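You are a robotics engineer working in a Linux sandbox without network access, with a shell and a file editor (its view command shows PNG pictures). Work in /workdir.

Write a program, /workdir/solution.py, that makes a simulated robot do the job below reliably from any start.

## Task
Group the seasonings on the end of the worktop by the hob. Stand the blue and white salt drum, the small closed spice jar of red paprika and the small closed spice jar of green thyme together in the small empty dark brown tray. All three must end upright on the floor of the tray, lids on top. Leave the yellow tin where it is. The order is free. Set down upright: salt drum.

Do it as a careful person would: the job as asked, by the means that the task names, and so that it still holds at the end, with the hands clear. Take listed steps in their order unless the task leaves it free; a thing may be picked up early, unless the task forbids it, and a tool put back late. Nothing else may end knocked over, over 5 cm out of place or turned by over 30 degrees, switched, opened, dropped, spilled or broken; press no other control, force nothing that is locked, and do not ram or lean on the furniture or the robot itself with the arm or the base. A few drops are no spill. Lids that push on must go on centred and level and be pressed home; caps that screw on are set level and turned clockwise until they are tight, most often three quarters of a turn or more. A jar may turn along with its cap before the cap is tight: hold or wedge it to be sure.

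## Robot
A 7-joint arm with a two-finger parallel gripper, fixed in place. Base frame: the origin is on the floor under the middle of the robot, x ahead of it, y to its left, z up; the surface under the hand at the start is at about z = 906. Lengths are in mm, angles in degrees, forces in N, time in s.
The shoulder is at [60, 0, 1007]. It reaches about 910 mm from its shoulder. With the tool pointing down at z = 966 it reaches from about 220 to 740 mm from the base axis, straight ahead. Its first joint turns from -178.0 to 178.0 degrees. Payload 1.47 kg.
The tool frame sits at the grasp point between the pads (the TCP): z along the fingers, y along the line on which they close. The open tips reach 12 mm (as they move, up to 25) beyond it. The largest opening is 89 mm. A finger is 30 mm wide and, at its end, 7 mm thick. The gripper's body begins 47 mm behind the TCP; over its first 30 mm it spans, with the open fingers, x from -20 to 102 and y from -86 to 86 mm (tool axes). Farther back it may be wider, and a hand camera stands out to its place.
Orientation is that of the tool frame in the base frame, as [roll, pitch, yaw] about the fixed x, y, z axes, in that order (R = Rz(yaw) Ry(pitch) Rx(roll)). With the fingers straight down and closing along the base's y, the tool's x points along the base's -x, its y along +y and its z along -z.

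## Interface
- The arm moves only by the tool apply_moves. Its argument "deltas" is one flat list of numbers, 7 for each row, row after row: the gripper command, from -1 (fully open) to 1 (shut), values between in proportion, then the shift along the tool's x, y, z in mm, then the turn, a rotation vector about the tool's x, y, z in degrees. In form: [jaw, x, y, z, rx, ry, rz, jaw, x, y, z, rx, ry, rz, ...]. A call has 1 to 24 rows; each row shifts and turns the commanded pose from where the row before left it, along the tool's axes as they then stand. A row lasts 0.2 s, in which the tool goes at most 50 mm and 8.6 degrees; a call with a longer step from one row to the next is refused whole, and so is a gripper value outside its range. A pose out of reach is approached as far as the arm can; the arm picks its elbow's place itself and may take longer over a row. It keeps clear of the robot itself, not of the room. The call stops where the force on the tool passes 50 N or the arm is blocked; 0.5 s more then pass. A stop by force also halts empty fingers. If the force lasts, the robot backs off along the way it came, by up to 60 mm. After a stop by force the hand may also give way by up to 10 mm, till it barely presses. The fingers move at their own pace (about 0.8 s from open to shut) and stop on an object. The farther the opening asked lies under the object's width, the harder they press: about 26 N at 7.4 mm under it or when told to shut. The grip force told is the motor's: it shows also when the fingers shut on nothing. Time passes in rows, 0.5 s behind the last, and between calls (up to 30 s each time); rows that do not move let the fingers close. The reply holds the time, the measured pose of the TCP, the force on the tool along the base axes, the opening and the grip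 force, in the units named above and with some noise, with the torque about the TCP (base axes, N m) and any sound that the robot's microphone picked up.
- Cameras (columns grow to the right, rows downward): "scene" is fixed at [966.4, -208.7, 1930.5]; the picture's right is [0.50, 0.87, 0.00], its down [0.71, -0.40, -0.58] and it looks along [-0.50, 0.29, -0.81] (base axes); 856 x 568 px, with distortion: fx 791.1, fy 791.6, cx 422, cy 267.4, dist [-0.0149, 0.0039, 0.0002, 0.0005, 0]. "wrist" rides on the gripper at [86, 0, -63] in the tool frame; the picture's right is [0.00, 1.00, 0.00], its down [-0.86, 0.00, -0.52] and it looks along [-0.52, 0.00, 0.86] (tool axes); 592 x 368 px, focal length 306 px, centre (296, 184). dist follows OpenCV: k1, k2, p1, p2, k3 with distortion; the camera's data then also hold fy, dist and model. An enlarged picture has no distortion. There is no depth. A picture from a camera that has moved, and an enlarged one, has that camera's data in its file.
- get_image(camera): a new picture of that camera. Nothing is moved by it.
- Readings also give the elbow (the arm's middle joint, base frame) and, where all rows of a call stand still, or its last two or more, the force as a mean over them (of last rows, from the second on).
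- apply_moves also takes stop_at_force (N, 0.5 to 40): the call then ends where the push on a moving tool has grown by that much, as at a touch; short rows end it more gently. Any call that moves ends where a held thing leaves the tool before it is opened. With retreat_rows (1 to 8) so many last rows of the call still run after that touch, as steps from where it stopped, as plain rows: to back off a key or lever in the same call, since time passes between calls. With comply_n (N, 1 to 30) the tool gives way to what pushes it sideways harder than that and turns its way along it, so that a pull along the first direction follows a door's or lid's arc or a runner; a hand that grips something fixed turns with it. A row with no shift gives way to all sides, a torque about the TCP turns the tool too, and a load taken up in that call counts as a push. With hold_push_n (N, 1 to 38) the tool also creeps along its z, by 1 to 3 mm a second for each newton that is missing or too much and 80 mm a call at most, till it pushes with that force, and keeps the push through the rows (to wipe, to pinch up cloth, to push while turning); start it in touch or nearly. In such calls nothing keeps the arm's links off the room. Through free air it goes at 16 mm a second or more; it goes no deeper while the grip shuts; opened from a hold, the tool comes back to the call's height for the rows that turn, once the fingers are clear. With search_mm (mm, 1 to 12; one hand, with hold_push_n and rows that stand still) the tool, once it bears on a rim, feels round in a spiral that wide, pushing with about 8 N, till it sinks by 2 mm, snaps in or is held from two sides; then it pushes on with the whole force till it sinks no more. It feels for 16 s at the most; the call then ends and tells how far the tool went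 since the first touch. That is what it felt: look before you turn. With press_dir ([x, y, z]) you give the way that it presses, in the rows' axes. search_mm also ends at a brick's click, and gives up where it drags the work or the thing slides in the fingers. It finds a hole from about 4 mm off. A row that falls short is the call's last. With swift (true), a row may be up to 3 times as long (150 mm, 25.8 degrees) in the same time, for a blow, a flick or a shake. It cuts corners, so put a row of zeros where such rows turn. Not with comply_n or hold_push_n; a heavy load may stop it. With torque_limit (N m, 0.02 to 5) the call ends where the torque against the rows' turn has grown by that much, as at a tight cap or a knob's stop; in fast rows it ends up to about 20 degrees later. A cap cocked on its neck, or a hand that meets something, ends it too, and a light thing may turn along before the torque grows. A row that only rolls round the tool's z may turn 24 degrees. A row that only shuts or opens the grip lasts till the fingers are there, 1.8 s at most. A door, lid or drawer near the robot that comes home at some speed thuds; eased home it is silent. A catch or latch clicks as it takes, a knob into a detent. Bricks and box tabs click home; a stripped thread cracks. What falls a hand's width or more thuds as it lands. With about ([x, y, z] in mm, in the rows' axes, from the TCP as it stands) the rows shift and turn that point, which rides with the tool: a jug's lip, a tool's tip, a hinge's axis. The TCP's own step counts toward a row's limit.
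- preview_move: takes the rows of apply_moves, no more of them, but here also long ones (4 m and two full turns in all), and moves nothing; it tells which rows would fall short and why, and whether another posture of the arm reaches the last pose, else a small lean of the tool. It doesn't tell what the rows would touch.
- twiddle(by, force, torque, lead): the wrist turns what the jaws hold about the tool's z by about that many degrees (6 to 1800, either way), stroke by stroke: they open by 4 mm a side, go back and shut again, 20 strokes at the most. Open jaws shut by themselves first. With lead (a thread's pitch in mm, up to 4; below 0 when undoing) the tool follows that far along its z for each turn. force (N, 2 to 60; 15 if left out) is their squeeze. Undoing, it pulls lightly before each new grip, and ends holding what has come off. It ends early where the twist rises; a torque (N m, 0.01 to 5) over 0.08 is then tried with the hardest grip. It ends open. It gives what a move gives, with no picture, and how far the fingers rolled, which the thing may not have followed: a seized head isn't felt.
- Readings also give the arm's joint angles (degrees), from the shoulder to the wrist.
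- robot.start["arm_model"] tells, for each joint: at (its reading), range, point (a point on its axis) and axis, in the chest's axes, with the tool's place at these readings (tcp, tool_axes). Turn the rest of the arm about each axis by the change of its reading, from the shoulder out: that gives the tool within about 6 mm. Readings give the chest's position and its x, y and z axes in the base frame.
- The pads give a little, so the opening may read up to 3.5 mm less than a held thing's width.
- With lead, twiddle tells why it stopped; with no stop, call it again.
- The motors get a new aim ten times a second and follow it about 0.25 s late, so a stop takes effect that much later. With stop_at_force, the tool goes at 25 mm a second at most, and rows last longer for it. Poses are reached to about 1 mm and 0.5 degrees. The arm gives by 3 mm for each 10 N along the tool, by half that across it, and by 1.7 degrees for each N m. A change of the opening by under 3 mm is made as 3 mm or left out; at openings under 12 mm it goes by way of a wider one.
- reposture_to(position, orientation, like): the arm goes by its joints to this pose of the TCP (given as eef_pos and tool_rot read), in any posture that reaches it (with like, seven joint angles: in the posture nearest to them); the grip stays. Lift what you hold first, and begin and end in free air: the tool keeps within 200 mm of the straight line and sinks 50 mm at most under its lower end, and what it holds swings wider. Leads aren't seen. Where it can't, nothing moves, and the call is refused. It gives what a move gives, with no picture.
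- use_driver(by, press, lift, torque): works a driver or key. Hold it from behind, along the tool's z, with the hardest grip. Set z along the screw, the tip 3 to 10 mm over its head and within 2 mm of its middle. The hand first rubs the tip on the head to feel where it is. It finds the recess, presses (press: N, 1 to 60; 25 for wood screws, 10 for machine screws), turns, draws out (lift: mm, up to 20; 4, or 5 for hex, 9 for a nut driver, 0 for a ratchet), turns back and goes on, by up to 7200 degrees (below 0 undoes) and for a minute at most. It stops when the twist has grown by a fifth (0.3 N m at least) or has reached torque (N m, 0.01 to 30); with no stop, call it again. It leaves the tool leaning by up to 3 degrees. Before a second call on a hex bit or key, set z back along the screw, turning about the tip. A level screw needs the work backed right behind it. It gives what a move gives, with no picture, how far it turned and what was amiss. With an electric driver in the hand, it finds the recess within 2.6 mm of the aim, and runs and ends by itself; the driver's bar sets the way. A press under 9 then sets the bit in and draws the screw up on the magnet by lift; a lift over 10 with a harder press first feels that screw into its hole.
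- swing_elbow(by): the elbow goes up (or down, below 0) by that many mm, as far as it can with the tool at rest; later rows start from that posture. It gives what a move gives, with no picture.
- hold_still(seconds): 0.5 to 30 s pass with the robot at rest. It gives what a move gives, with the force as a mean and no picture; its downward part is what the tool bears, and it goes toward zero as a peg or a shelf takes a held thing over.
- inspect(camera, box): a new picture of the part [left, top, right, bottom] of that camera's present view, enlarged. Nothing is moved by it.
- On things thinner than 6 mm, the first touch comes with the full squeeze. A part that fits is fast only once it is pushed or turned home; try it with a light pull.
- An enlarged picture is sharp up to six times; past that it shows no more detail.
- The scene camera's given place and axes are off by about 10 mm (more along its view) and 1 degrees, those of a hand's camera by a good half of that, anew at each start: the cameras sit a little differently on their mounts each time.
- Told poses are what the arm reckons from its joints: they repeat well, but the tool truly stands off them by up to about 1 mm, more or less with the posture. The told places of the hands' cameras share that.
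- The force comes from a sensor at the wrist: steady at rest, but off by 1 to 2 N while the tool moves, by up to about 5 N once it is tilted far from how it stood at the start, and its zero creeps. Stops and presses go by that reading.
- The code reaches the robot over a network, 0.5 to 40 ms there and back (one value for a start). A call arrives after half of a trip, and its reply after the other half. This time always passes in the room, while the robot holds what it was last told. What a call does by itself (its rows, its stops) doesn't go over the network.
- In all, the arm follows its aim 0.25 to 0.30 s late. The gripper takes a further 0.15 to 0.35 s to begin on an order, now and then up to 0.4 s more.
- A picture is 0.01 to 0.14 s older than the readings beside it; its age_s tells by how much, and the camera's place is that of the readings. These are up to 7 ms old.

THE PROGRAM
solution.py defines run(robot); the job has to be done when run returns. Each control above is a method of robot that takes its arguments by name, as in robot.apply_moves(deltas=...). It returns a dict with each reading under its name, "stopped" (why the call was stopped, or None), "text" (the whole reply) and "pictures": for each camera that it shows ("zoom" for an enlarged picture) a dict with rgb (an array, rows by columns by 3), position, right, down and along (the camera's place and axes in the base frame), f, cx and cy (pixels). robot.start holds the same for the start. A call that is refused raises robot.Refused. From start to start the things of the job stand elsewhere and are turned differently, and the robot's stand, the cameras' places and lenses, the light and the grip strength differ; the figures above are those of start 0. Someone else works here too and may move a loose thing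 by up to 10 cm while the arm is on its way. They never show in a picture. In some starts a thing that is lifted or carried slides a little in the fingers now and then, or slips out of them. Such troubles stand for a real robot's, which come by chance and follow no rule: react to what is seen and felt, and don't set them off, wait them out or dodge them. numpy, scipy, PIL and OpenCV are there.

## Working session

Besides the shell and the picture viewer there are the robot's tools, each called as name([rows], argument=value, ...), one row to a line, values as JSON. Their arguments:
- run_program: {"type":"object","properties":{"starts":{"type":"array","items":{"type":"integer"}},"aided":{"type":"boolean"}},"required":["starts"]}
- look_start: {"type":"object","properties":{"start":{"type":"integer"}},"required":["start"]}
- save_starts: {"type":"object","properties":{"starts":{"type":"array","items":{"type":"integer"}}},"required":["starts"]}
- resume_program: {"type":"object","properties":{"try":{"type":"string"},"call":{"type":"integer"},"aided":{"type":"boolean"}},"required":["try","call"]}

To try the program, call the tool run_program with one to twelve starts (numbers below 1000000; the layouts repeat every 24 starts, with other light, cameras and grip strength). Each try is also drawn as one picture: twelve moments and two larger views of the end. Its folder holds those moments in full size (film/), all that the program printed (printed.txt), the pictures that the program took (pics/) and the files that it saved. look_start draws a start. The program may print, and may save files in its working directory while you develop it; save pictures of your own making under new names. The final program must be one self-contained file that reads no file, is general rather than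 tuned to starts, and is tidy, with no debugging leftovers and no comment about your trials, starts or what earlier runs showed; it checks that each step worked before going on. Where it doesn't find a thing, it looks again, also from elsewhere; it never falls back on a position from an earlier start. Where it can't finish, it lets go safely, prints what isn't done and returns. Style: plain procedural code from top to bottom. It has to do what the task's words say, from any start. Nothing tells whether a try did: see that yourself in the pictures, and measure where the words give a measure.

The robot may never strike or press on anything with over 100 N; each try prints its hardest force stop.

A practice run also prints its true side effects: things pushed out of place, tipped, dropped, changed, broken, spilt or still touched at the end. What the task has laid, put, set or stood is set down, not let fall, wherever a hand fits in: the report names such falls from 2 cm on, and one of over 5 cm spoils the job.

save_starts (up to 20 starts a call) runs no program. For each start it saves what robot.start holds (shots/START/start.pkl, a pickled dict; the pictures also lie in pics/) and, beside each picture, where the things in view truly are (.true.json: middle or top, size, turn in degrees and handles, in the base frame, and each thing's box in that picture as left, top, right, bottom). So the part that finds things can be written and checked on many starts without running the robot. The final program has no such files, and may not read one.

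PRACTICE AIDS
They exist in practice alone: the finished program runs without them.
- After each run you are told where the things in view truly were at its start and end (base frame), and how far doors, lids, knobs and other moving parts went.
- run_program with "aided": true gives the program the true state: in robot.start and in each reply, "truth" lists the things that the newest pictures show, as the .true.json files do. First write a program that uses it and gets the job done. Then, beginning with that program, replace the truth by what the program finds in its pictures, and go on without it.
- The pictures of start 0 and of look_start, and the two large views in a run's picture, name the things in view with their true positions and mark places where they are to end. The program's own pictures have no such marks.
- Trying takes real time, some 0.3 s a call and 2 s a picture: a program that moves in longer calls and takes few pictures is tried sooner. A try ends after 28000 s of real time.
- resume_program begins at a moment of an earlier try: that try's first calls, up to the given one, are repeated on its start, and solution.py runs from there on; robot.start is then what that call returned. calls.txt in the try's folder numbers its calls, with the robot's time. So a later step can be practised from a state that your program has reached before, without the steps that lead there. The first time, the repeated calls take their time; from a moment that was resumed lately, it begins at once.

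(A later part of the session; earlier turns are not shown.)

```bash
cd /workdir && cat parts/e_task.py
```

```text
# ---------------------------------------------------------------- looking round

def look(robot, world):
    """A new view from the wrist camera."""
    view = make_view(robot.get_image(camera='wrist')['pictures']['wrist'])
    view.update(pose=world['pose'].copy(), fingers=finger_hulls(world), mount=world['mount'])
    sort_colours(view, worktop_colour([view]) if world['tan'] is None else world['tan'])
    return view


def find_room(robot, world):
    """Find the worktop's frame, turning the raised hand to look round while it is in doubt."""
    scene = make_view(robot.get_image(camera='scene')['pictures']['scene'])
    sort_colours(scene, worktop_colour([scene]))
    views = [scene, look(robot, world)]
    rise_from_start(robot, world)
    frame, lead = find_worktop(views)
    side = 1 if world['pose'][3] > bearing(world['pose']) else -1
    for spin in (140, 70, 0, -70, -140):
        if lead > 6:
            break
        move(robot, world, np.r_[world['pose'][:3], bearing(world['pose']) + side * spin, 0])
        views.append(look(robot, world))
        frame, lead = find_worktop(views)
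    if lead < 2:
        raise Trouble('the worktop is not in sight')
    world['worktop'] = frame


def next_view(world, views):
    """A roomy pose from which the wrist camera sees most of what the views have not seen from that side."""
    spots = placed(world['worktop'], grid(np.arange(20, 620, 40), np.arange(20, 360, 40), (10, 110)))
    poses = grid(np.arange(60, 420, 60), (40, 120, 200, 280), (TOP + 250, TOP + 320), np.arange(-150, 151, 30), (0, 20, 40))
    poses[:, :2] = from_frame(world['worktop'], poses)
    poses[:, 3] += bearing(poses)
    poses = poses[clearance(world, poses, FULL_OPENING) > 55]
    if not len(poses):
        raise Trouble('there is no room to look from')

    def sight(poses):
        """Which spots are in the picture and clear of the fingers, and the directions in which they lie."""
        axes = tool_axes(poses)
        rays = unit(spots - (poses[:, :3] + axes @ CAMERA_PLACE)[:, None])
        x, y, depth = np.moveaxis(rays @ axes @ CAMERA_AXES, -1, 0)
        framed = (np.abs(x) < 0.88 * depth) & (np.abs(y) < 0.52 * depth)
        return framed & ((y < 0.18 * depth) | (np.abs(x) < 0.35 * depth)), rays

    shown, rays = sight(poses)
    news, turn = np.ones(shown.shape), np.ones(len(poses))
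    for view in views:
        shown_before, rays_before = sight(view['pose'][None])
        news = np.minimum(news, np.where(shown_before, 0.7 * ramp(np.linalg.norm(rays - rays_before, axis=-1), 0, 0.6), 1))
        turn = np.minimum(turn, ramp(np.abs(wrap(poses[:, 3] - view['pose'][3])), -60, 70))
    gain = (shown * news).mean(1) * turn - 0.0004 * np.abs(poses[:, 3] - world['pose'][3])
    return poses[gain.argmax()]


def survey(robot, world):
    """Find the tray and the things from several sides, with more views while one is missing or seems to lie."""
    if world['worktop'] is None:
        find_room(robot, world)
    travel(robot, world, overhead(world, world['pose']))
    set_jaws(robot, world, FULL_OPENING)
    views = []
    for count in (4, 6, 9):
        while len(views) < count:
            travel(robot, world, next_view(world, views))
            views.append(look(robot, world))
        if not world['calibrated']:
            calibrate(world, views[-6:])
        missing = locate_all(world, views[-6:])
        if not missing and (count > 4 or all(map(is_upright, world['things'].values()))):
            break
    if world['tray'] is None:
        raise Trouble('the tray is not in sight')
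    world.update(calibrated=True, placed=well_placed(world))


# ---------------------------------------------------------------- taking and setting down

def reach_for(robot, world, plan):
    """Bring the open fingers round a thing, looking on the way; False if the plan no longer holds."""
    name = plan['name']
    hover = backed_off(plan['grasp'], APPROACH)
    travel(robot, world, overhead(world, world['pose']))
    set_jaws(robot, world, jaw_opening(name, 11))
    travel(robot, world, overhead(world, hover))
    if review(world, look(robot, world), [name]):
        return False
    travel(robot, world, hover, stop_at_force=8)
    if review(world, look(robot, world), [name]):
        return False
    grasp = holding_pose(world['things'][name][:3], *plan['grasp'][3:], plan['grip'])
    settle(robot, world, backed_off(grasp, APPROACH))
    move(robot, world, grasp, 12.0, stop_at_force=6)
    settle(robot, world, grasp)
    if review(world, look(robot, world), []):
        move(robot, world, hover, 12.0)
        return False
    return True


def holds(world):
    """Whether the opening is that of the thing that should be in the fingers."""
    return world['held'] is not None and -7 < world['reading']['width'] - 2 * SIZES[world['held']][0] < 4


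def take_hold(robot, world, plan):
    name = plan['name']
    middle = world['axes'].T @ (world['things'][name][:3] - world['pose'][:3])
    world.update(held=name, grip=np.r_[middle[0], 0, middle[2], plan['grip'][3]])
    set_jaws(robot, world, 2 * SIZES[name][0] - 15)
    if not holds(world):
        raise Trouble(f'the fingers did not close on the {name}')


def foot_height(world):
    """How high the held thing's lowest point is over the worktop or the tray's floor."""
    pose = held_pose(world['pose'], world['grip'])
    return pose[2] - half_height(world['held'], pose) - floor_level(world, pose)


def follow_load(world, view):
    """Note where the held thing is, and return how far it has slid since the last look."""
    slide = measure_slide(world, view)
    if world['reading']['width'] < 2 * CAP_RADIUS + 3.5:      # the fingers have come to a jar's narrower cap
        slide = max(slide, SIZES[world['held']][1] / 2 - np.linalg.norm(world['grip'][:3]) - 3)
    slide = min(slide, foot_height(world))
    if slide > 3:
        world['grip'][:3] -= slide * world['axes'].T @ lid_direction(held_pose(world['pose'], world['grip']))
    world['things'][world['held']] = held_pose(world['pose'], world['grip'])
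    return slide if slide > 3 else 0


def count_stages(world, goal):
    """Into how many stages a carrying move is cut: short ones where a slipped load would meet the tray."""
    here, there = held_pose(np.array([world['pose'], goal]), world['grip'])
    free_way = rim_distance(to_frame(world['tray'], here)) - SIZES[world['held']][0]
    return int(max(np.linalg.norm((there - here)[:2]) / np.clip(free_way + 20, 25, 130),
                   pose_distance(world['pose'], goal) / 130)) + 1


def carry(robot, world, plan):
    """Take the held thing to above its place, low and in short stages; returns the pose that sets it down."""
    name, place, route, slid = plan['name'], plan['place'], None, 0
    focus = ['tray', *world['placed']] if plan['aim'] == 'tray' else []

    def spots():
        return tray_spots(world, name) if focus else np.r_[held_pose(plan['place'], plan['grip'])[:3], 0][None]

    move(robot, world, raised(name, world['pose'], world['grip']), 10.0)
    for _ in range(45):
        view = look(robot, world)
        slide = follow_load(world, view)
        slid += slide
        if slid > 15 or not holds(world):
            raise Trouble(f'the {name} has slipped in the fingers')
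        arrived = route == []
        if review(world, view, focus if arrived else []) or slide or not route:
            place = best_set_down(world, spots(), place)
            above = raised(name, place, world['grip'])
            if arrived and pose_distance(world['pose'], above) < 5:
                return place
            route = route_to(world, above)
        stages = count_stages(world, route[0])
        move(robot, world, world['pose'] + (route[0] - world['pose']) / stages, 14.0)
        raise_elbow(robot, world)
        route = route if stages > 1 else route[1:]
    raise Trouble(f'the {name} did not arrive over its place')


def lower(robot, world, place):
    """Lower the held thing till two touches in a row agree; returns how far above the given pose that was."""
    above = np.r_[place[:2], world['pose'][2], place[3:]]
    if pose_distance(world['pose'], above) > 1:
        move(robot, world, above, 10.0)
    height, touch = world['pose'][2] - place[2], np.inf
    for _ in range(12):
        levels = np.r_[np.arange(height - 3, 9, -3), min(9, height - 1) - np.arange(0, 20, 1.5)]
        stopped = run_rows(robot, world, [shifted(place, level * UP) for level in levels[:24]], stop_at_force=3)
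        height = world['pose'][2] - place[2]
        if stopped and abs(touch - height) < 2.5 or not holds(world):
            return height
        touch = height if stopped else np.inf
        if height < -SLIDES[-1]:
            break
    raise Trouble(f"the {world['held']} did not touch down")


def release(robot, world):
    """Open the fingers and draw them off along their length."""
    name = world['held']
    pose = held_pose(world['pose'], world['grip'])
    pose[2] = floor_level(world, pose) + half_height(name, pose)
    world['things'][name] = pose * [1, 1, 1, 0, 0] if is_upright(pose) else pose
    world.update(held=None, grip=None)
    set_jaws(robot, world, max(jaw_opening(name, 7), world['reading']['width'] + 8))
    move(robot, world, backed_off(world['pose'], APPROACH), 12.0, stop_at_force=10)


def transfer(robot, world, plan):
    """Take one thing to its place and check that it stands there."""
    name = plan['name']
    if not reach_for(robot, world, plan):
        return
    take_hold(robot, world, plan)
    world['put aside'] += [name] * (plan['aim'] == 'aside')
    world['placed'] = [other for other in world['placed'] if other != name]
    height = lower(robot, world, carry(robot, world, plan))
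    if height > 12:
        raise Trouble(f'the {name} touched down too early')
    release(robot, world)
    review(world, look(robot, world), [name])
    if plan['aim'] == 'tray' and not stands_in_tray(world, name):
        raise Trouble(f'the {name} does not stand in the tray')


def over_firm_ground(world):
    """Whether the held thing would stand on the bare worktop or the tray's floor if it were lowered."""
    name = world['held']
    pose, radius = world['things'][name], SIZES[name][0]
    u, v = to_frame(world['worktop'], pose)
    foot = np.r_[pose[:2], TOP + 22]
    return (min(u, v, 365 - v) > 12 and not -radius - 3 < rim_distance(to_frame(world['tray'], pose)) < radius - 3
            and all(thing_distance(other, at, foot) > radius - 3 for other, at in world['things'].items() if other != name))


def put_back(robot, world):
    """Set the held thing down where it is, or else on the nearest firm ground."""
    name = world['held']
    follow_load(world, look(robot, world))
    if foot_height(world) < 12 or over_firm_ground(world):
        place = shifted(world['pose'], -foot_height(world) * UP)
    else:
        place = best_set_down(world, worktop_spots(world, name), world['pose'])
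        travel(robot, world, raised(name, world['pose'], world['grip']))
        travel(robot, world, raised(name, place, world['grip']))
    lower(robot, world, place)


def let_go(robot, world):
    """After trouble: set down what is still held, and take the open hand up out of the way."""
    def attempt(step, *arguments, **guard):
        try:
            step(robot, world, *arguments, **guard)
        except (Trouble, robot.Refused) as trouble:
            print(f'While letting go: {trouble}.')

    take_reading(world, robot.hold_still(seconds=1.0))
    if holds(world):
        attempt(put_back)
    if world['held']:
        attempt(release)
    elif world['pose'][2] < TOP + 140:
        attempt(move, backed_off(world['pose'], APPROACH), 12.0, stop_at_force=10)
    if world['worktop'] is not None:
        attempt(move, overhead(world, world['pose']), 12.0, stop_at_force=10)


# ---------------------------------------------------------------- the job

def fill_tray(robot, world):
    """Make the transfers that are left; returns whether there was any to try."""
    for count in range(12):
        world['placed'] = well_placed(world)
        plan = choose_transfer(world)
        if plan is None:
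            return count > 0
        try:
            transfer(robot, world, plan)
        except (Trouble, robot.Refused):
            world['failed'].append(plan['grasp'])
            raise
    return True


def run(robot):
    world = {'pose': np.zeros(5), 'jaw': -1.0, 'held': None, 'grip': None,
             'worktop': None, 'tray': None, 'things': {}, 'placed': [],
             'mount': np.zeros(6), 'tan': None, 'calibrated': False,
             'failed': [], 'doubts': [], 'put aside': []}
    take_reading(world, robot.start)
    idle = 0
    for _ in range(12):
        try:
            survey(robot, world)
            if len(world['placed']) == len(WANTED):
                print('The salt drum, the paprika jar and the thyme jar stand in the tray.')
                return
            idle = 0 if fill_tray(robot, world) else idle + 1
        except (Trouble, robot.Refused) as trouble:
            print(f'Letting go and looking again: {trouble}.')
            let_go(robot, world)
        if idle == 2:
            break
    left = [name for name in WANTED if not stands_in_tray(world, name)]
    print(f"Not done: not seen standing in the tray: {', '.join(left)}." if left else 'Not done: the last check.')
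```

```bash
cd /workdir && cat parts/b_plan.py
```

```text
# ---------------------------------------------------------------- the arm and what it may touch

def arm_posture(poses):
    """Elbow, wrist and forearm direction for tool poses, with the elbow up, and a strain that is below 0 within reach."""
    axes = tool_axes(poses)
    x, z = axes[..., 0], axes[..., 2]
    hub = poses[..., :3] - HAND_LENGTH * z
    fore = unit(poses[..., :3] - SHOULDER) * [1, 1, 0]
    wrist = hub
    for _ in range(8):
        side = unit(fore - dot(fore, z)[..., None] * z)
        before, wrist = wrist, hub - WRIST_OFFSET * side
        span = np.linalg.norm(wrist - SHOULDER, axis=-1)
        out = unit((wrist - SHOULDER) * [1, 1, 0])
        rise = np.arcsin((wrist[..., 2] - SHOULDER[2]) / span) + np.arccos(
            np.clip((UPPER_ARM ** 2 + span ** 2 - FOREARM ** 2) / (2 * UPPER_ARM * span), -1, 1))
        elbow = SHOULDER + UPPER_ARM * (np.cos(rise)[..., None] * out + np.sin(rise)[..., None] * UP)
        slope = np.arctan2((wrist - elbow)[..., 2], dot(wrist - elbow, out)) - np.radians(12.75)
        fore = np.cos(slope)[..., None] * out + np.sin(slope)[..., None] * UP
    bend = np.degrees(np.arccos(np.clip(dot(fore, z), -1, 1)))
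    roll = np.degrees(np.arccos(np.clip(dot(side, x), -1, 1)))
    twist = dot(unit(np.cross(fore, z)), np.cross(UP, out))
    strain = [span - 630, 170 - dot(wrist - SHOULDER, out), 25 - bend, bend - 160, roll - 160,
              10 - 100 * twist, np.linalg.norm(wrist - before, axis=-1) - 3]
    return elbow, wrist, fore, np.max(strain, axis=0)


def finger_reach(opening):
    """How far the finger tips stand beyond the TCP; they swing on links of 55 mm."""
    return np.sqrt(55.0 ** 2 - (opening / 2 - 9) ** 2) - 30


def hand_balls(opening):
    """Balls [x, y, z, radius] in the tool frame that cover the hand: the pads, and all the rest."""
    tip, half = finger_reach(opening), opening / 2
    pads = [(x * (15.5 - r), s * (half + r), tip - back, r)
            for s in (-1, 1) for x in (-1, 0, 1) for back, r in ((3, 4), (11, 4), (22, 7), (33, 7))]
    rest = [(86, 0, -65, 22), (62, 0, -98, 12), (-45, 0, -105, 27), (0, 0, -86, 22),
            (0, 0, -160, 46), (0, 0, -200, 46), (0, 0, -242, 52)]
    for s in (-1, 1):
        rest += [(x, s * (half + 12), tip - 45, 10) for x in (-6, 6)]
        rest += [(0, s * (half + 25), tip - 60, 14), (0, s * (half + 28), tip - 80, 15),
                 (0, s * (half / 2 + 16), tip / 2 - 61, 10), (0, s * 32, -86, 22),
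                 (0, s * 22, -118, 34), (0, s * 50, -168, 16)]
    return np.array(pads, float), np.array(rest, float)


def free_space(world, points, skip=None):
    """Distance from points to the mast, the room, the tray's wall and all things but the one skipped."""
    local = np.concatenate([to_frame(world['worktop'], points), points[..., 2:]], -1)
    gap = np.linalg.norm(points[..., :2] - MAST, axis=-1) - MAST_RADIUS
    for box in ROOM:
        gap = np.minimum(gap, box_distance(np.abs(local - box.mean(1)) - np.ptp(box, axis=1) / 2))
    for name, pose in world['things'].items():
        if name != skip:
            gap = np.minimum(gap, thing_distance(name, pose, points))
    if world['tray'] is not None:
        wall = np.abs(rim_distance(to_frame(world['tray'], points)) + TRAY_WALL / 2) - TRAY_WALL / 2
        gap = np.minimum(gap, box_distance(np.stack([wall, points[..., 2] - TOP - TRAY_HEIGHT], -1)))
    return gap


def clearance(world, poses, opening, skip=None, grip=None):
    """Least gap round the arm (and the skipped thing, if it is held); -99 where out of reach."""
    elbow, wrist, fore, strain = arm_posture(poses)
    strain_now = max(arm_posture(world['pose'])[3] + 1, 0)      # there is a way back from where the arm is
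    fine = strain < strain_now * (pose_distance(poses, world['pose']) < 120)
    gap = np.full(len(poses), -99.0)
    poses, elbow, wrist, fore = poses[fine], elbow[fine], wrist[fine], fore[fine]
    balls = np.vstack(hand_balls(opening))
    hand = poses[:, None, :3] + balls[:, :3] @ tool_axes(poses).transpose(0, 2, 1)
    hinge = unit(np.cross(fore, tool_axes(poses)[..., 2]))
    arm = [wrist + 40 * hinge, wrist - 40 * hinge] + [wrist + (elbow - wrist) * k for k in (0.25, 0.5, 0.75)]
    points = np.concatenate([hand, np.stack(arm, 1)], 1)
    radii = np.r_[balls[:, 3], 52, 52, 75, 75, 75]
    if grip is not None:
        load = placed(held_pose(poses, grip), thing_surface(skip))
        points, radii = np.concatenate([points, load], 1), np.r_[radii, np.ones(load.shape[1])]
    gap[fine] = (free_space(world, points, skip) - radii).min(1)
    return gap


def pose_distance(a, b):
    return np.hypot(np.linalg.norm((b - a)[..., :3], axis=-1), 1.5 * np.linalg.norm((b - a)[..., 3:], axis=-1))


def pose_lattice(start, goal, levels):
    """Poses all round the way from start to goal, and the pairs of them that are neighbours."""
    x, y = (np.union1d(np.arange(min(a, b) - 137, max(a, b) + 150, 25), [a, b]) for a, b in zip(start[:2], goal[:2]))
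    z = np.union1d([start[2], goal[2]], max(start[2], goal[2]) + np.array(levels))
    shares = np.linspace(0, 1, int(np.abs(goal[3:] - start[3:]).max() / 35) + 2)
    nodes = grid(x, y, z, shares)
    index = np.arange(len(nodes)).reshape(len(x), len(y), len(z), len(shares))
    pairs = [(index.take(range(count - 1), axis).ravel(), index.take(range(1, count), axis).ravel())
             for axis, count in enumerate(index.shape)]
    return np.c_[nodes[:, :3], start[3:] + nodes[:, 3:] * (goal[3:] - start[3:])], np.hstack(pairs)


def find_route(world, start, goal, opening, skip=None, grip=None):
    """A short, clear chain of straight moves from start to goal, or None. Loads stay low and over the worktop."""
    ends = np.array([start, goal])
    end_gaps = np.maximum(clearance(world, ends, opening, skip, grip), [-45, -5])

    def tolls(poses):
        """What a millimetre costs at each pose. Near its ends a route may be as narrow as it is there."""
        away = np.linalg.norm(poses[:, None, :3] - ends[:, :3], axis=-1)
        gaps = np.concatenate([clearance(world, part, opening, skip, grip) for part in in_parts(poses, 300)])
        costs = 1 + 4 * ramp(gaps, WIDE_GAP, NARROW_GAP)
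        if grip is not None:
            costs += np.maximum(poses[:, 2] - ends[:, 2].max(), 0) / 8
            costs += 10 * ramp(to_frame(world['worktop'], poses).min(1), 50, 15)
        need = np.minimum(NARROW_GAP, (end_gaps - 1 + 0.12 * away).min(1))
        return np.where((gaps > need) | (pose_distance(poses, start) < 1), costs, np.inf)

    def leg_cost(a, b):
        return tolls(np.linspace(a, b, int(pose_distance(a, b) / 8) + 2)).mean() * (pose_distance(a, b) + 1e-3)

    def straighten(path):
        """Cut the corners of a path wherever that costs no more; None if a step of it is blocked."""
        steps = [leg_cost(a, b) for a, b in zip(path, path[1:])]
        route, i = [], 0
        while i < len(steps):
            i = next((j for j in range(len(steps), i, -1) if leg_cost(path[i], path[j]) < sum(steps[i:j]) + 15), None)
            if i is None:
                return None
            route.append(path[i])
        return route

    if leg_cost(start, goal) < 1.3 * pose_distance(start, goal) + 150:
        return [goal]
    for levels in ([0], [0, 40, 80, 130, 180]):
        nodes, (a, b) = pose_lattice(start, goal, levels)
        costs = tolls(nodes)
        first, last = (pose_distance(nodes, end).argmin() for end in ends)
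        for _ in range(4):
            weights = (costs[a] + costs[b]) / 2 * (pose_distance(nodes[a], nodes[b]) + 1e-3)
            totals, onward = dijkstra(csr_matrix((weights, (a, b)), (len(nodes),) * 2), False, last, True)
            if np.isinf(totals[first]):
                break
            path = [first]
            while path[-1] != last:
                path.append(onward[path[-1]])
            route = straighten([start, *nodes[path[1:-1]], goal])
            if route:
                return route
            costs[path[1:-1]] *= 3
    return None


def overhead(world, pose):
    """The pose lifted over the tallest thing, as far as there is room for the open hand."""
    poses = np.linspace(shifted(pose, max(SAFE_LEVEL - pose[2], 0) * UP), pose, 8)
    roomy = clearance(world, poses, FULL_OPENING) > WIDE_GAP
    return poses[roomy.argmax()] if roomy.any() else pose


# ---------------------------------------------------------------- planning a transfer

def stands_in_tray(world, name):
    if world['tray'] is None or name not in world['things'] or not is_upright(world['things'][name]):
        return False
    return -rim_distance(to_frame(world['tray'], world['things'][name])) - TRAY_WALL > SIZES[name][0] - 3


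def tray_layouts(world, fixed):
    """The best layouts (least gap, {name: xy}) for the other things in the tray, round those that are fixed."""
    stay = {name: to_frame(world['tray'], world['things'][name]) for name in fixed}
    free = [name for name in WANTED if name not in stay]

    def gaps(x):
        spots = {**stay, **dict(zip(free, x.reshape(-1, 2)))}
        to_walls = [TRAY_HALF - TRAY_WALL - SIZES[name][0] + side * spots[name] for name in free for side in (-1, 1)]
        between = [np.linalg.norm(spots[a] - spots[b]) - SIZES[a][0] - SIZES[b][0]
                   for a, b in itertools.combinations(WANTED, 2) if a in free or b in free]
        return np.hstack(to_walls + between)

    layouts = []
    for end, side in itertools.product((-1, 1), (-1, 1)):
        usual = {'salt': (-23 * end, 0), 'paprika': (45 * end, 24 * side), 'thyme': (45 * end, -24 * side)}
        x0 = np.array([usual[name] for name in free], float).ravel()
        x = minimize(lambda x: np.logaddexp.reduce(-gaps(x) / 2.5) + 3e-3 * np.sum((x - x0) ** 2), x0).x
        layouts.append((gaps(x).min(), dict(zip(free, from_frame(world['tray'], x.reshape(-1, 2))))))
    best = max(gap for gap, _ in layouts)
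    return [layout for layout in layouts if layout[0] > best - 1]


def well_placed(world):
    """As many of the things that stand in the tray as leave room for the rest."""
    standing = [name for name in WANTED if stands_in_tray(world, name)]
    for count in range(len(standing), 0, -1):
        for names in itertools.combinations(standing, count):
            if count == len(WANTED) or tray_layouts(world, names)[0][0] > 4:
                return list(names)
    return []


def tray_spots(world, name):
    """Places [x, y, z, cost] in the tray for a thing's middle; the best leave the rest a short way to theirs."""
    spots = []
    for _, layout in tray_layouts(world, [other for other in world['placed'] if other != name]):
        cost = sum((0.06 if other in JARS else 0.4) * np.linalg.norm(xy - world['things'][other][:2])
                   for other, xy in layout.items() if other != name and other in world['things'])
        spots.append(np.r_[layout[name], TOP + TRAY_FLOOR + SIZES[name][1] / 2, cost])
    spots = np.array(sorted(spots, key=lambda spot: spot[3]))
    spots[:, 3] -= spots[0, 3]
    return spots[np.sort(np.unique(np.round(spots[:, :2] / 3), axis=0, return_index=True)[1])]


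def worktop_spots(world, name, least_way=0):
    """Free places [x, y, z, cost] on the worktop for a thing's middle; the best are near and roomy."""
    radius, height = SIZES[name]
    spots = placed(world['worktop'], grid(np.arange(60, 480, 20), np.arange(55, 310, 20), [height / 2]))
    room = np.min([rim_distance(to_frame(world['tray'], spots)) - radius + 8] + [
        thing_distance(other, pose, spots * [1, 1, 0] + (TOP + 22) * UP) - radius
        for other, pose in world['things'].items() if other != name], axis=0)
    way = np.linalg.norm((spots - world['things'][name][:3])[:, :2], axis=1)
    spots = np.c_[spots, 0.02 * way + 0.08 * np.maximum(50 - room, 0)][(room > 22) & (way >= least_way)]
    return spots[np.argsort(spots[:, 3])[:24:3]]


def jaw_opening(name, play):
    return min(2 * (SIZES[name][0] + play), FULL_OPENING)


def gap_cost(gap):
    return np.where(gap > 2.5, 60 * np.exp(-gap / 5.0), np.inf)


def approach_gap(world, name, poses, opening):
    """Least gap while the open hand slides along its fingers to or from the given poses."""
    return np.min([clearance(world, backed_off(poses, back), opening, name)
                   for back in np.linspace(0, APPROACH, 6)], axis=0)


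def raised(name, poses, grip):
    """The poses lifted till the held thing's lowest point is at carrying height."""
    thing = held_pose(poses, grip)
    return shifted(poses, np.maximum(TOP + CARRY_HEIGHT - thing[..., 2] + half_height(name, thing), 0)[..., None] * UP)


def set_down_options(world, name, grip, spots):
    """Tool poses that stand the held thing on one of the spots, and their costs."""
    options = grid(np.arange(len(spots)), np.arange(0, 360, 10))
    middles, costs = np.hsplit(spots[options[:, 0].astype(int)], [3])
    poses = holding_pose(middles, options[:, 1], grip[3], grip)
    gap = np.minimum(approach_gap(world, name, poses, jaw_opening(name, 7)),
                     clearance(world, raised(name, poses, grip), jaw_opening(name, 0), name, grip))
    for other, pose in world['things'].items():
        if other != name:
            gap[thing_distance(other, pose, middles * [1, 1, 0] + (TOP + 24) * UP) < SIZES[name][0] + 2] = -99
    return poses, gap_cost(gap) + costs[:, 0]


def grasp_options(world, name, grip):
    """Tool poses that take the thing with the given grip, and their costs; those that failed before cost more."""
    thing = world['things'][name]
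    if is_upright(thing):
        headings, pitches = np.arange(0.0, 360, 5), grip[3]
    else:
        headings, pitches = thing[3] + np.array([0, 180]), grip[3] + np.array([-1, 1]) * thing[4]
    poses = holding_pose(thing[:3], headings, pitches, grip)
    gap = np.min([approach_gap(world, name, poses, jaw_opening(name, 11)),
                  clearance(world, poses, jaw_opening(name, 0), name),
                  clearance(world, raised(name, poses, grip), jaw_opening(name, 0), name, grip)], axis=0)
    costs = gap_cost(gap)
    for failed in world['failed']:
        costs += 3 * (np.abs(poses - failed).max(1) < 25)
    return poses, costs


def possible_grips(name, upright):
    """Grips near the lid with their costs, the best first: deep, straight, and with the lid's mark in sight."""
    grips = []
    for pitch, depth, aside in grid(np.r_[-52:-11:10, 0, 12:73:5], (40, 30, 25, 20, 16, 12), (0,) if upright else (0, 8)):
        down = np.array([-np.sin(np.radians(pitch)), 0, np.cos(np.radians(pitch))])
        across = np.array([down[2], 0, -down[0]]) * np.sign(pitch)
        grip = np.r_[(SIZES[name][1] / 2 - depth) * down + aside * across, pitch]
        rest = hand_balls(jaw_opening(name, 0))[1]
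        balls = rest[:, :3] @ tool_axes(np.zeros(5)).T
        inward = depth * down[2] + SIZES[name][0] * abs(down[0])
        if inward < PALM_DEPTH and (thing_distance(name, held_pose(np.zeros(5), grip), balls) - rest[:, 3]).min() > 1:
            unseen = not 0 <= pitch <= (35 if name in JARS else 15)
            grips.append((0.12 * abs(pitch) + 0.4 * (40 - depth) + 0.5 * aside + 5 * unseen, grip))
    return sorted(grips, key=lambda grip: grip[0])


def plan_transfer(world, name, spots):
    """The best grasp, grip and set-down pose that take a thing to one of the spots, or None."""
    best, dead_ends = None, 0
    for cost, grip in possible_grips(name, is_upright(world['things'][name])):
        if not len(spots) or dead_ends > 3 or (best and cost + 2 > best['cost']):
            break
        grasps, grasp_costs = grasp_options(world, name, grip)
        if cost + grasp_costs.min() + 1 >= (best['cost'] if best else np.inf):
            continue
        places, place_costs = set_down_options(world, name, grip, spots)
        total = cost + grasp_costs[:, None] + place_costs + 0.02 * np.abs(grasps[:, None, 3] - places[:, 3])
        total += 0.01 * np.abs(grasps[:, None, 3] - world['pose'][3])
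        total += 0.01 * np.linalg.norm(grasps[:, None, :2] - places[:, :2], axis=-1)
        i, j = np.unravel_index(total.argmin(), total.shape)
        if total[i, j] < (best['cost'] if best else np.inf):
            start, goal = raised(name, grasps[i], grip), raised(name, places[j], grip)
            route = find_route(world, start, goal, jaw_opening(name, 0), name, grip)
            dead_ends += route is None
            if route:
                cost = total[i, j] + 0.3 * (max(pose[2] for pose in route) - max(start[2], goal[2]))
                if not best or cost < best['cost']:
                    best = {'name': name, 'cost': cost, 'grip': grip, 'grasp': grasps[i], 'place': places[j]}
    return best


def best_set_down(world, spots, near):
    """The best set-down pose for the thing as it is held now, close to a pose that was planned."""
    if len(spots):
        poses, costs = set_down_options(world, world['held'], world['grip'], spots)
        costs += 0.04 * pose_distance(poses, near)
        if np.isfinite(costs.min()):
            return poses[costs.argmin()]
    raise Trouble(f"there is no room to set the {world['held']} down")


def plan_progress(world, name):
    """A transfer that brings a thing on: into the tray, or onto its foot if it has fallen. None if there is none."""
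    aim = 'tray' if is_upright(world['things'][name]) else 'foot'
    plan = plan_transfer(world, name, tray_spots(world, name) if aim == 'tray' else worktop_spots(world, name))
    return plan and {**plan, 'aim': aim}


def choose_transfer(world):
    """The next transfer, or None. What has fallen is stood up first, and what is in the way is put aside."""
    things = world['things']
    todo = [name for name in WANTED if name in things and name not in world['placed']]
    todo.sort(key=lambda name: (is_upright(things[name]), name in world['put aside']))
    for name in todo:
        plan = plan_progress(world, name)
        if plan:
            return plan
    for name, other in itertools.product(todo, WANTED):
        if other != name and other in things and world['put aside'].count(other) < 2:
            without = {**world, 'things': {key: pose for key, pose in things.items() if key != other},
                       'placed': [key for key in world['placed'] if key != other]}
            plan = plan_progress(without, name) and plan_transfer(world, other, worktop_spots(world, other, 80))
            if plan:
                return {**plan, 'aim': 'aside'}
    return None
```

```bash
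cd /workdir && cat parts/c_move.py; cat parts/z_dev.py; cat ev.sh sh.sh ed.py
```

```text
# ---------------------------------------------------------------- moving

def take_reading(world, reply):
    """Note the measured state of the arm."""
    axes = Rotation.from_euler('xyz', reply['tool_rot'], degrees=True).as_matrix()
    heading = np.degrees(np.arctan2(axes[0, 1], -axes[1, 1]))
    heading = world['pose'][3] + wrap(heading - world['pose'][3])
    pitch = np.degrees(np.arctan2(axes[2, 0], -axes[2, 2]))
    world.update(pose=np.r_[reply['eef_pos'], heading, pitch], axes=axes, reading=reply)


def run_rows(robot, world, poses, **guard):
    """Send the tool through the poses, one in each row; returns why it stopped, or None."""
    place, axes = world['pose'][:3], world['axes']
    rows = []
    for pose in poses:
        turn = Rotation.from_matrix(axes.T @ tool_axes(pose)).as_rotvec(degrees=True)
        rows += [world['jaw'], *(axes.T @ (pose[:3] - place)), *turn]
        place, axes = pose[:3], tool_axes(pose)
    reply = robot.apply_moves(deltas=[float(value) for value in rows], **guard)
    world['pose'] = np.array(poses[-1])
    take_reading(world, reply)
    return reply['stopped']


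def move(robot, world, goal, step=28.0, **guard):
    """Move in a straight line with a soft start and end, and check the arrival."""
    start = world['pose']
    count = max(np.linalg.norm(goal[:3] - start[:3]) / step, np.linalg.norm(goal[3:] - start[3:]) / 5)
    stops = np.linspace(start, goal, int(count / 21) + 2)
    rows = int(count / (len(stops) - 1)) + 2
    share = np.linspace(0, 1, rows + 1)[1:, None]
    for a, b in zip(stops, stops[1:]):
        stopped = run_rows(robot, world, [*(a + (b - a) * share ** 2 * (3 - 2 * share)), b], **guard)
        if stopped:
            raise Trouble('a move was stopped by a touch')
        miss = world['pose'] - b
        if np.linalg.norm(miss[:3]) > 10 or np.abs(miss[3:]).max() > 4:
            raise Trouble('a move fell short')


def settle(robot, world, goal):
    """Take out what is left of the error in the tool's place."""
    if np.linalg.norm(world['pose'][:3] - goal[:3]) > 0.9:
        move(robot, world, goal, 10.0)


def set_jaws(robot, world, opening):
    world['jaw'] = float(np.clip(1 - 2 * opening / FULL_OPENING, -1, 1))
    take_reading(world, robot.apply_moves(deltas=[world['jaw'], 0, 0, 0, 0, 0, 0]))


def raise_elbow(robot, world):
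    """Bring the elbow back on top, where the plans expect it."""
    sunk = arm_posture(world['pose'])[0][2] - world['reading']['elbow'][2]
    if sunk > 10:
        take_reading(world, robot.swing_elbow(by=float(sunk)))


def route_to(world, goal):
    route = find_route(world, world['pose'], goal, world['reading']['width'], world['held'], world['grip'])
    if route is None:
        raise Trouble('there is no clear way for the hand')
    return route


def travel(robot, world, goal, **guard):
    """Take the hand to a pose along a clear route."""
    for pose in route_to(world, goal):
        if np.abs(pose - world['pose']).max() > 1.5:
            move(robot, world, pose, 14.0 if world['held'] or guard else 30.0, **guard)
            raise_elbow(robot, world)


def rise_from_start(robot, world):
    """Lift the hand over everything on the worktop, draw it in, and get away from the mast and the wrist's limit."""
    def round_shoulder(reach, angle, height, spin):
        return np.r_[SHOULDER[:2] + turned(np.array([reach, 0]), angle), height, angle + spin, 0]

    pose, roll = world['pose'], world['reading']['joint angles'][6]
    reach, angle = np.linalg.norm(pose[:2] - SHOULDER[:2]), bearing(pose)
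    spin = wrap(pose[3] - angle + roll) - roll
    pose[3] = angle + spin
    move(robot, world, round_shoulder(reach, angle - 5 * (angle > MAST_BEARING), max(pose[2], TOP + 285), spin))
    move(robot, world, round_shoulder(np.clip(reach, 300, 380), min(angle, MAST_BEARING), TOP + 325, np.clip(spin, -140, 140)))
    raise_elbow(robot, world)




# ================= development wrapper
import pickle, time, copy, sys, contextlib, traceback
LOG=[]; STATE={}
NAMES={'blue salt drum':'salt','paprika spice jar':'paprika','thyme spice jar':'thyme','yellow chicory tin':'tin','white coarse salt tub':'tub'}
np.set_printoptions(suppress=True,linewidth=200)
class Rec:
    def __init__(s,r): s.r=r; s.start=r.start; s.Refused=r.Refused; LOG.append(('start',{},r.start))
    def __getattr__(s,n):
        def f(**k):
            o=getattr(s.r,n)(**k); LOG.append((n,k,o))
            if 't' in o: STATE['t']=o['t']
            if o.get('truth'): STATE.setdefault('truth',{}).update(_truth(o['truth']))
            if o.get('stopped') and k.get('stop_at_force')!=3: print('   STOP',n,o['stopped'],o['t'],o['eef_pos'],o['ft_force'],o['width'])
            if o.get('sound') or 'thud' in o.get('text',''): print('   SOUND',o.get('sound'),o.get('t'))
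            return o
        return f
def _truth(tr):
    T={}
    for t in tr:
        if t['name'] in NAMES: T[NAMES[t['name']]]=np.r_[t['centre'],0,t['tilt']]
        if t['name']=='condiment tray' and 'centre' in t: T['tray']=np.r_[t['centre'][:2],TOP,t['yaw']+90,0]
    return T
def _errs(world,names=None):
    T=STATE.get('truth',{}); P=known_poses(world)
    return ' '.join(n[:3]+str(np.r_[(P[n]-T[n])[:3 if n==world['held'] else 2],[(P[n][3]-T[n][3]+90)%180-90][:n=='tray'],[P[n][4],T[n][4]][:2*int(max(abs(P[n][4]),T[n][4])>3)]].round(1).tolist()).replace(' ','') for n in P if n in T and (names is None or n in names))
def _snap(world): return copy.deepcopy({k:v for k,v in world.items() if k!='reading'}|{'width':world['reading']['width']})
def _wrap(name,after):
    f=globals()[name]
    def g(*a,**k):
        t0=time.process_time(); r=f(*a,**k); after(r,time.process_time()-t0,*a); return r
    globals()[name]=g
_look=look
def look(robot,world):
    v=_look(robot,world); LOG.append(('look',sys._getframe(1).f_code.co_name,_snap(world))); return v
_n=lambda: sum(l[0]=='look' for l in LOG)-1
_wrap('find_worktop',lambda r,dt,V: print('worktop',len(V),r[0].round(),round(float(r[1]),1)))
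_wrap('locate_all',lambda r,dt,w,V: print('survey',STATE.get('t'),'look',_n(),'missing',r,_errs(w),'mount',w['mount'].round(1)))
_wrap('choose_transfer',lambda p,dt,w: p and print('PLAN',STATE.get('t'),p['name'],p['aim'],round(p['cost']),p['grip'].round(),p['grasp'].round(),p['place'].round(),round(dt,1)))
_wrap('review',lambda r,dt,w,v,f: (r or f) and print('  review',_n(),'MOVED' if r else '',_errs(w,None if r else list(f)+[w['held']]),round(dt,1)))
_wrap('follow_load',lambda r,dt,w,v: r and print('  SLIDE',_n(),r,w['reading']['width'],_errs(w,[w['held']])))
_wrap('lower',lambda r,dt,rb,w,p: print('  touch',round(float(r),1),w['reading']['ft_force'],w['reading']['width']))
_run=run
def run(robot):
    robot=Rec(robot)
    try:
        with open('out.txt','w') as f, contextlib.redirect_stdout(f):
            try: _run(robot)
            except BaseException: traceback.print_exc(file=f)
            print('END',STATE.get('t'),len(LOG))
    finally: pickle.dump(LOG,open("log.pkl","wb"))
#!/bin/sh
# only the events of a batch
for d in runs/$1_*; do s=${d##*start}; ./sh.sh $1 $s | grep -v "^ touch -\?[01]\.\|^survey.*missing \[\] tra\|^PLAN .* tray [0-9][0-9]\? \|^The salt\|SLIDE [0-9]* [3-6]\.[05] " | sed 's/\(\.[0-9]\)[0-9]*/\1/g' | cut -c1-${2:-150}; done
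#!/bin/sh
# brief log
r=$1; shift
for s in "$@"; do echo "=== $s"; grep -v "  review [0-9]*  \|^worktop" runs/${r}_start$s/out.txt | sed 's/ mount.*//; s/^\(survey [0-9.]* look [0-9]* missing \[\]\) [^,]*\[[-0-9.]*,[-0-9.]*\]\( [a-z]*\[[-0-9.]*,[-0-9.]*\]\)* tra/\1 tra/; s/stopped in row \([0-9]*\).*as the tool got/row \1/; s/  */ /g' | cut -c1-190; done
def sub(f,a,b):
    f='/workdir/parts/'+f+'.py'; s=open(f).read(); assert s.count(a)==1,(f,a,s.count(a)); open(f,'w').write(s.replace(a,b))
```

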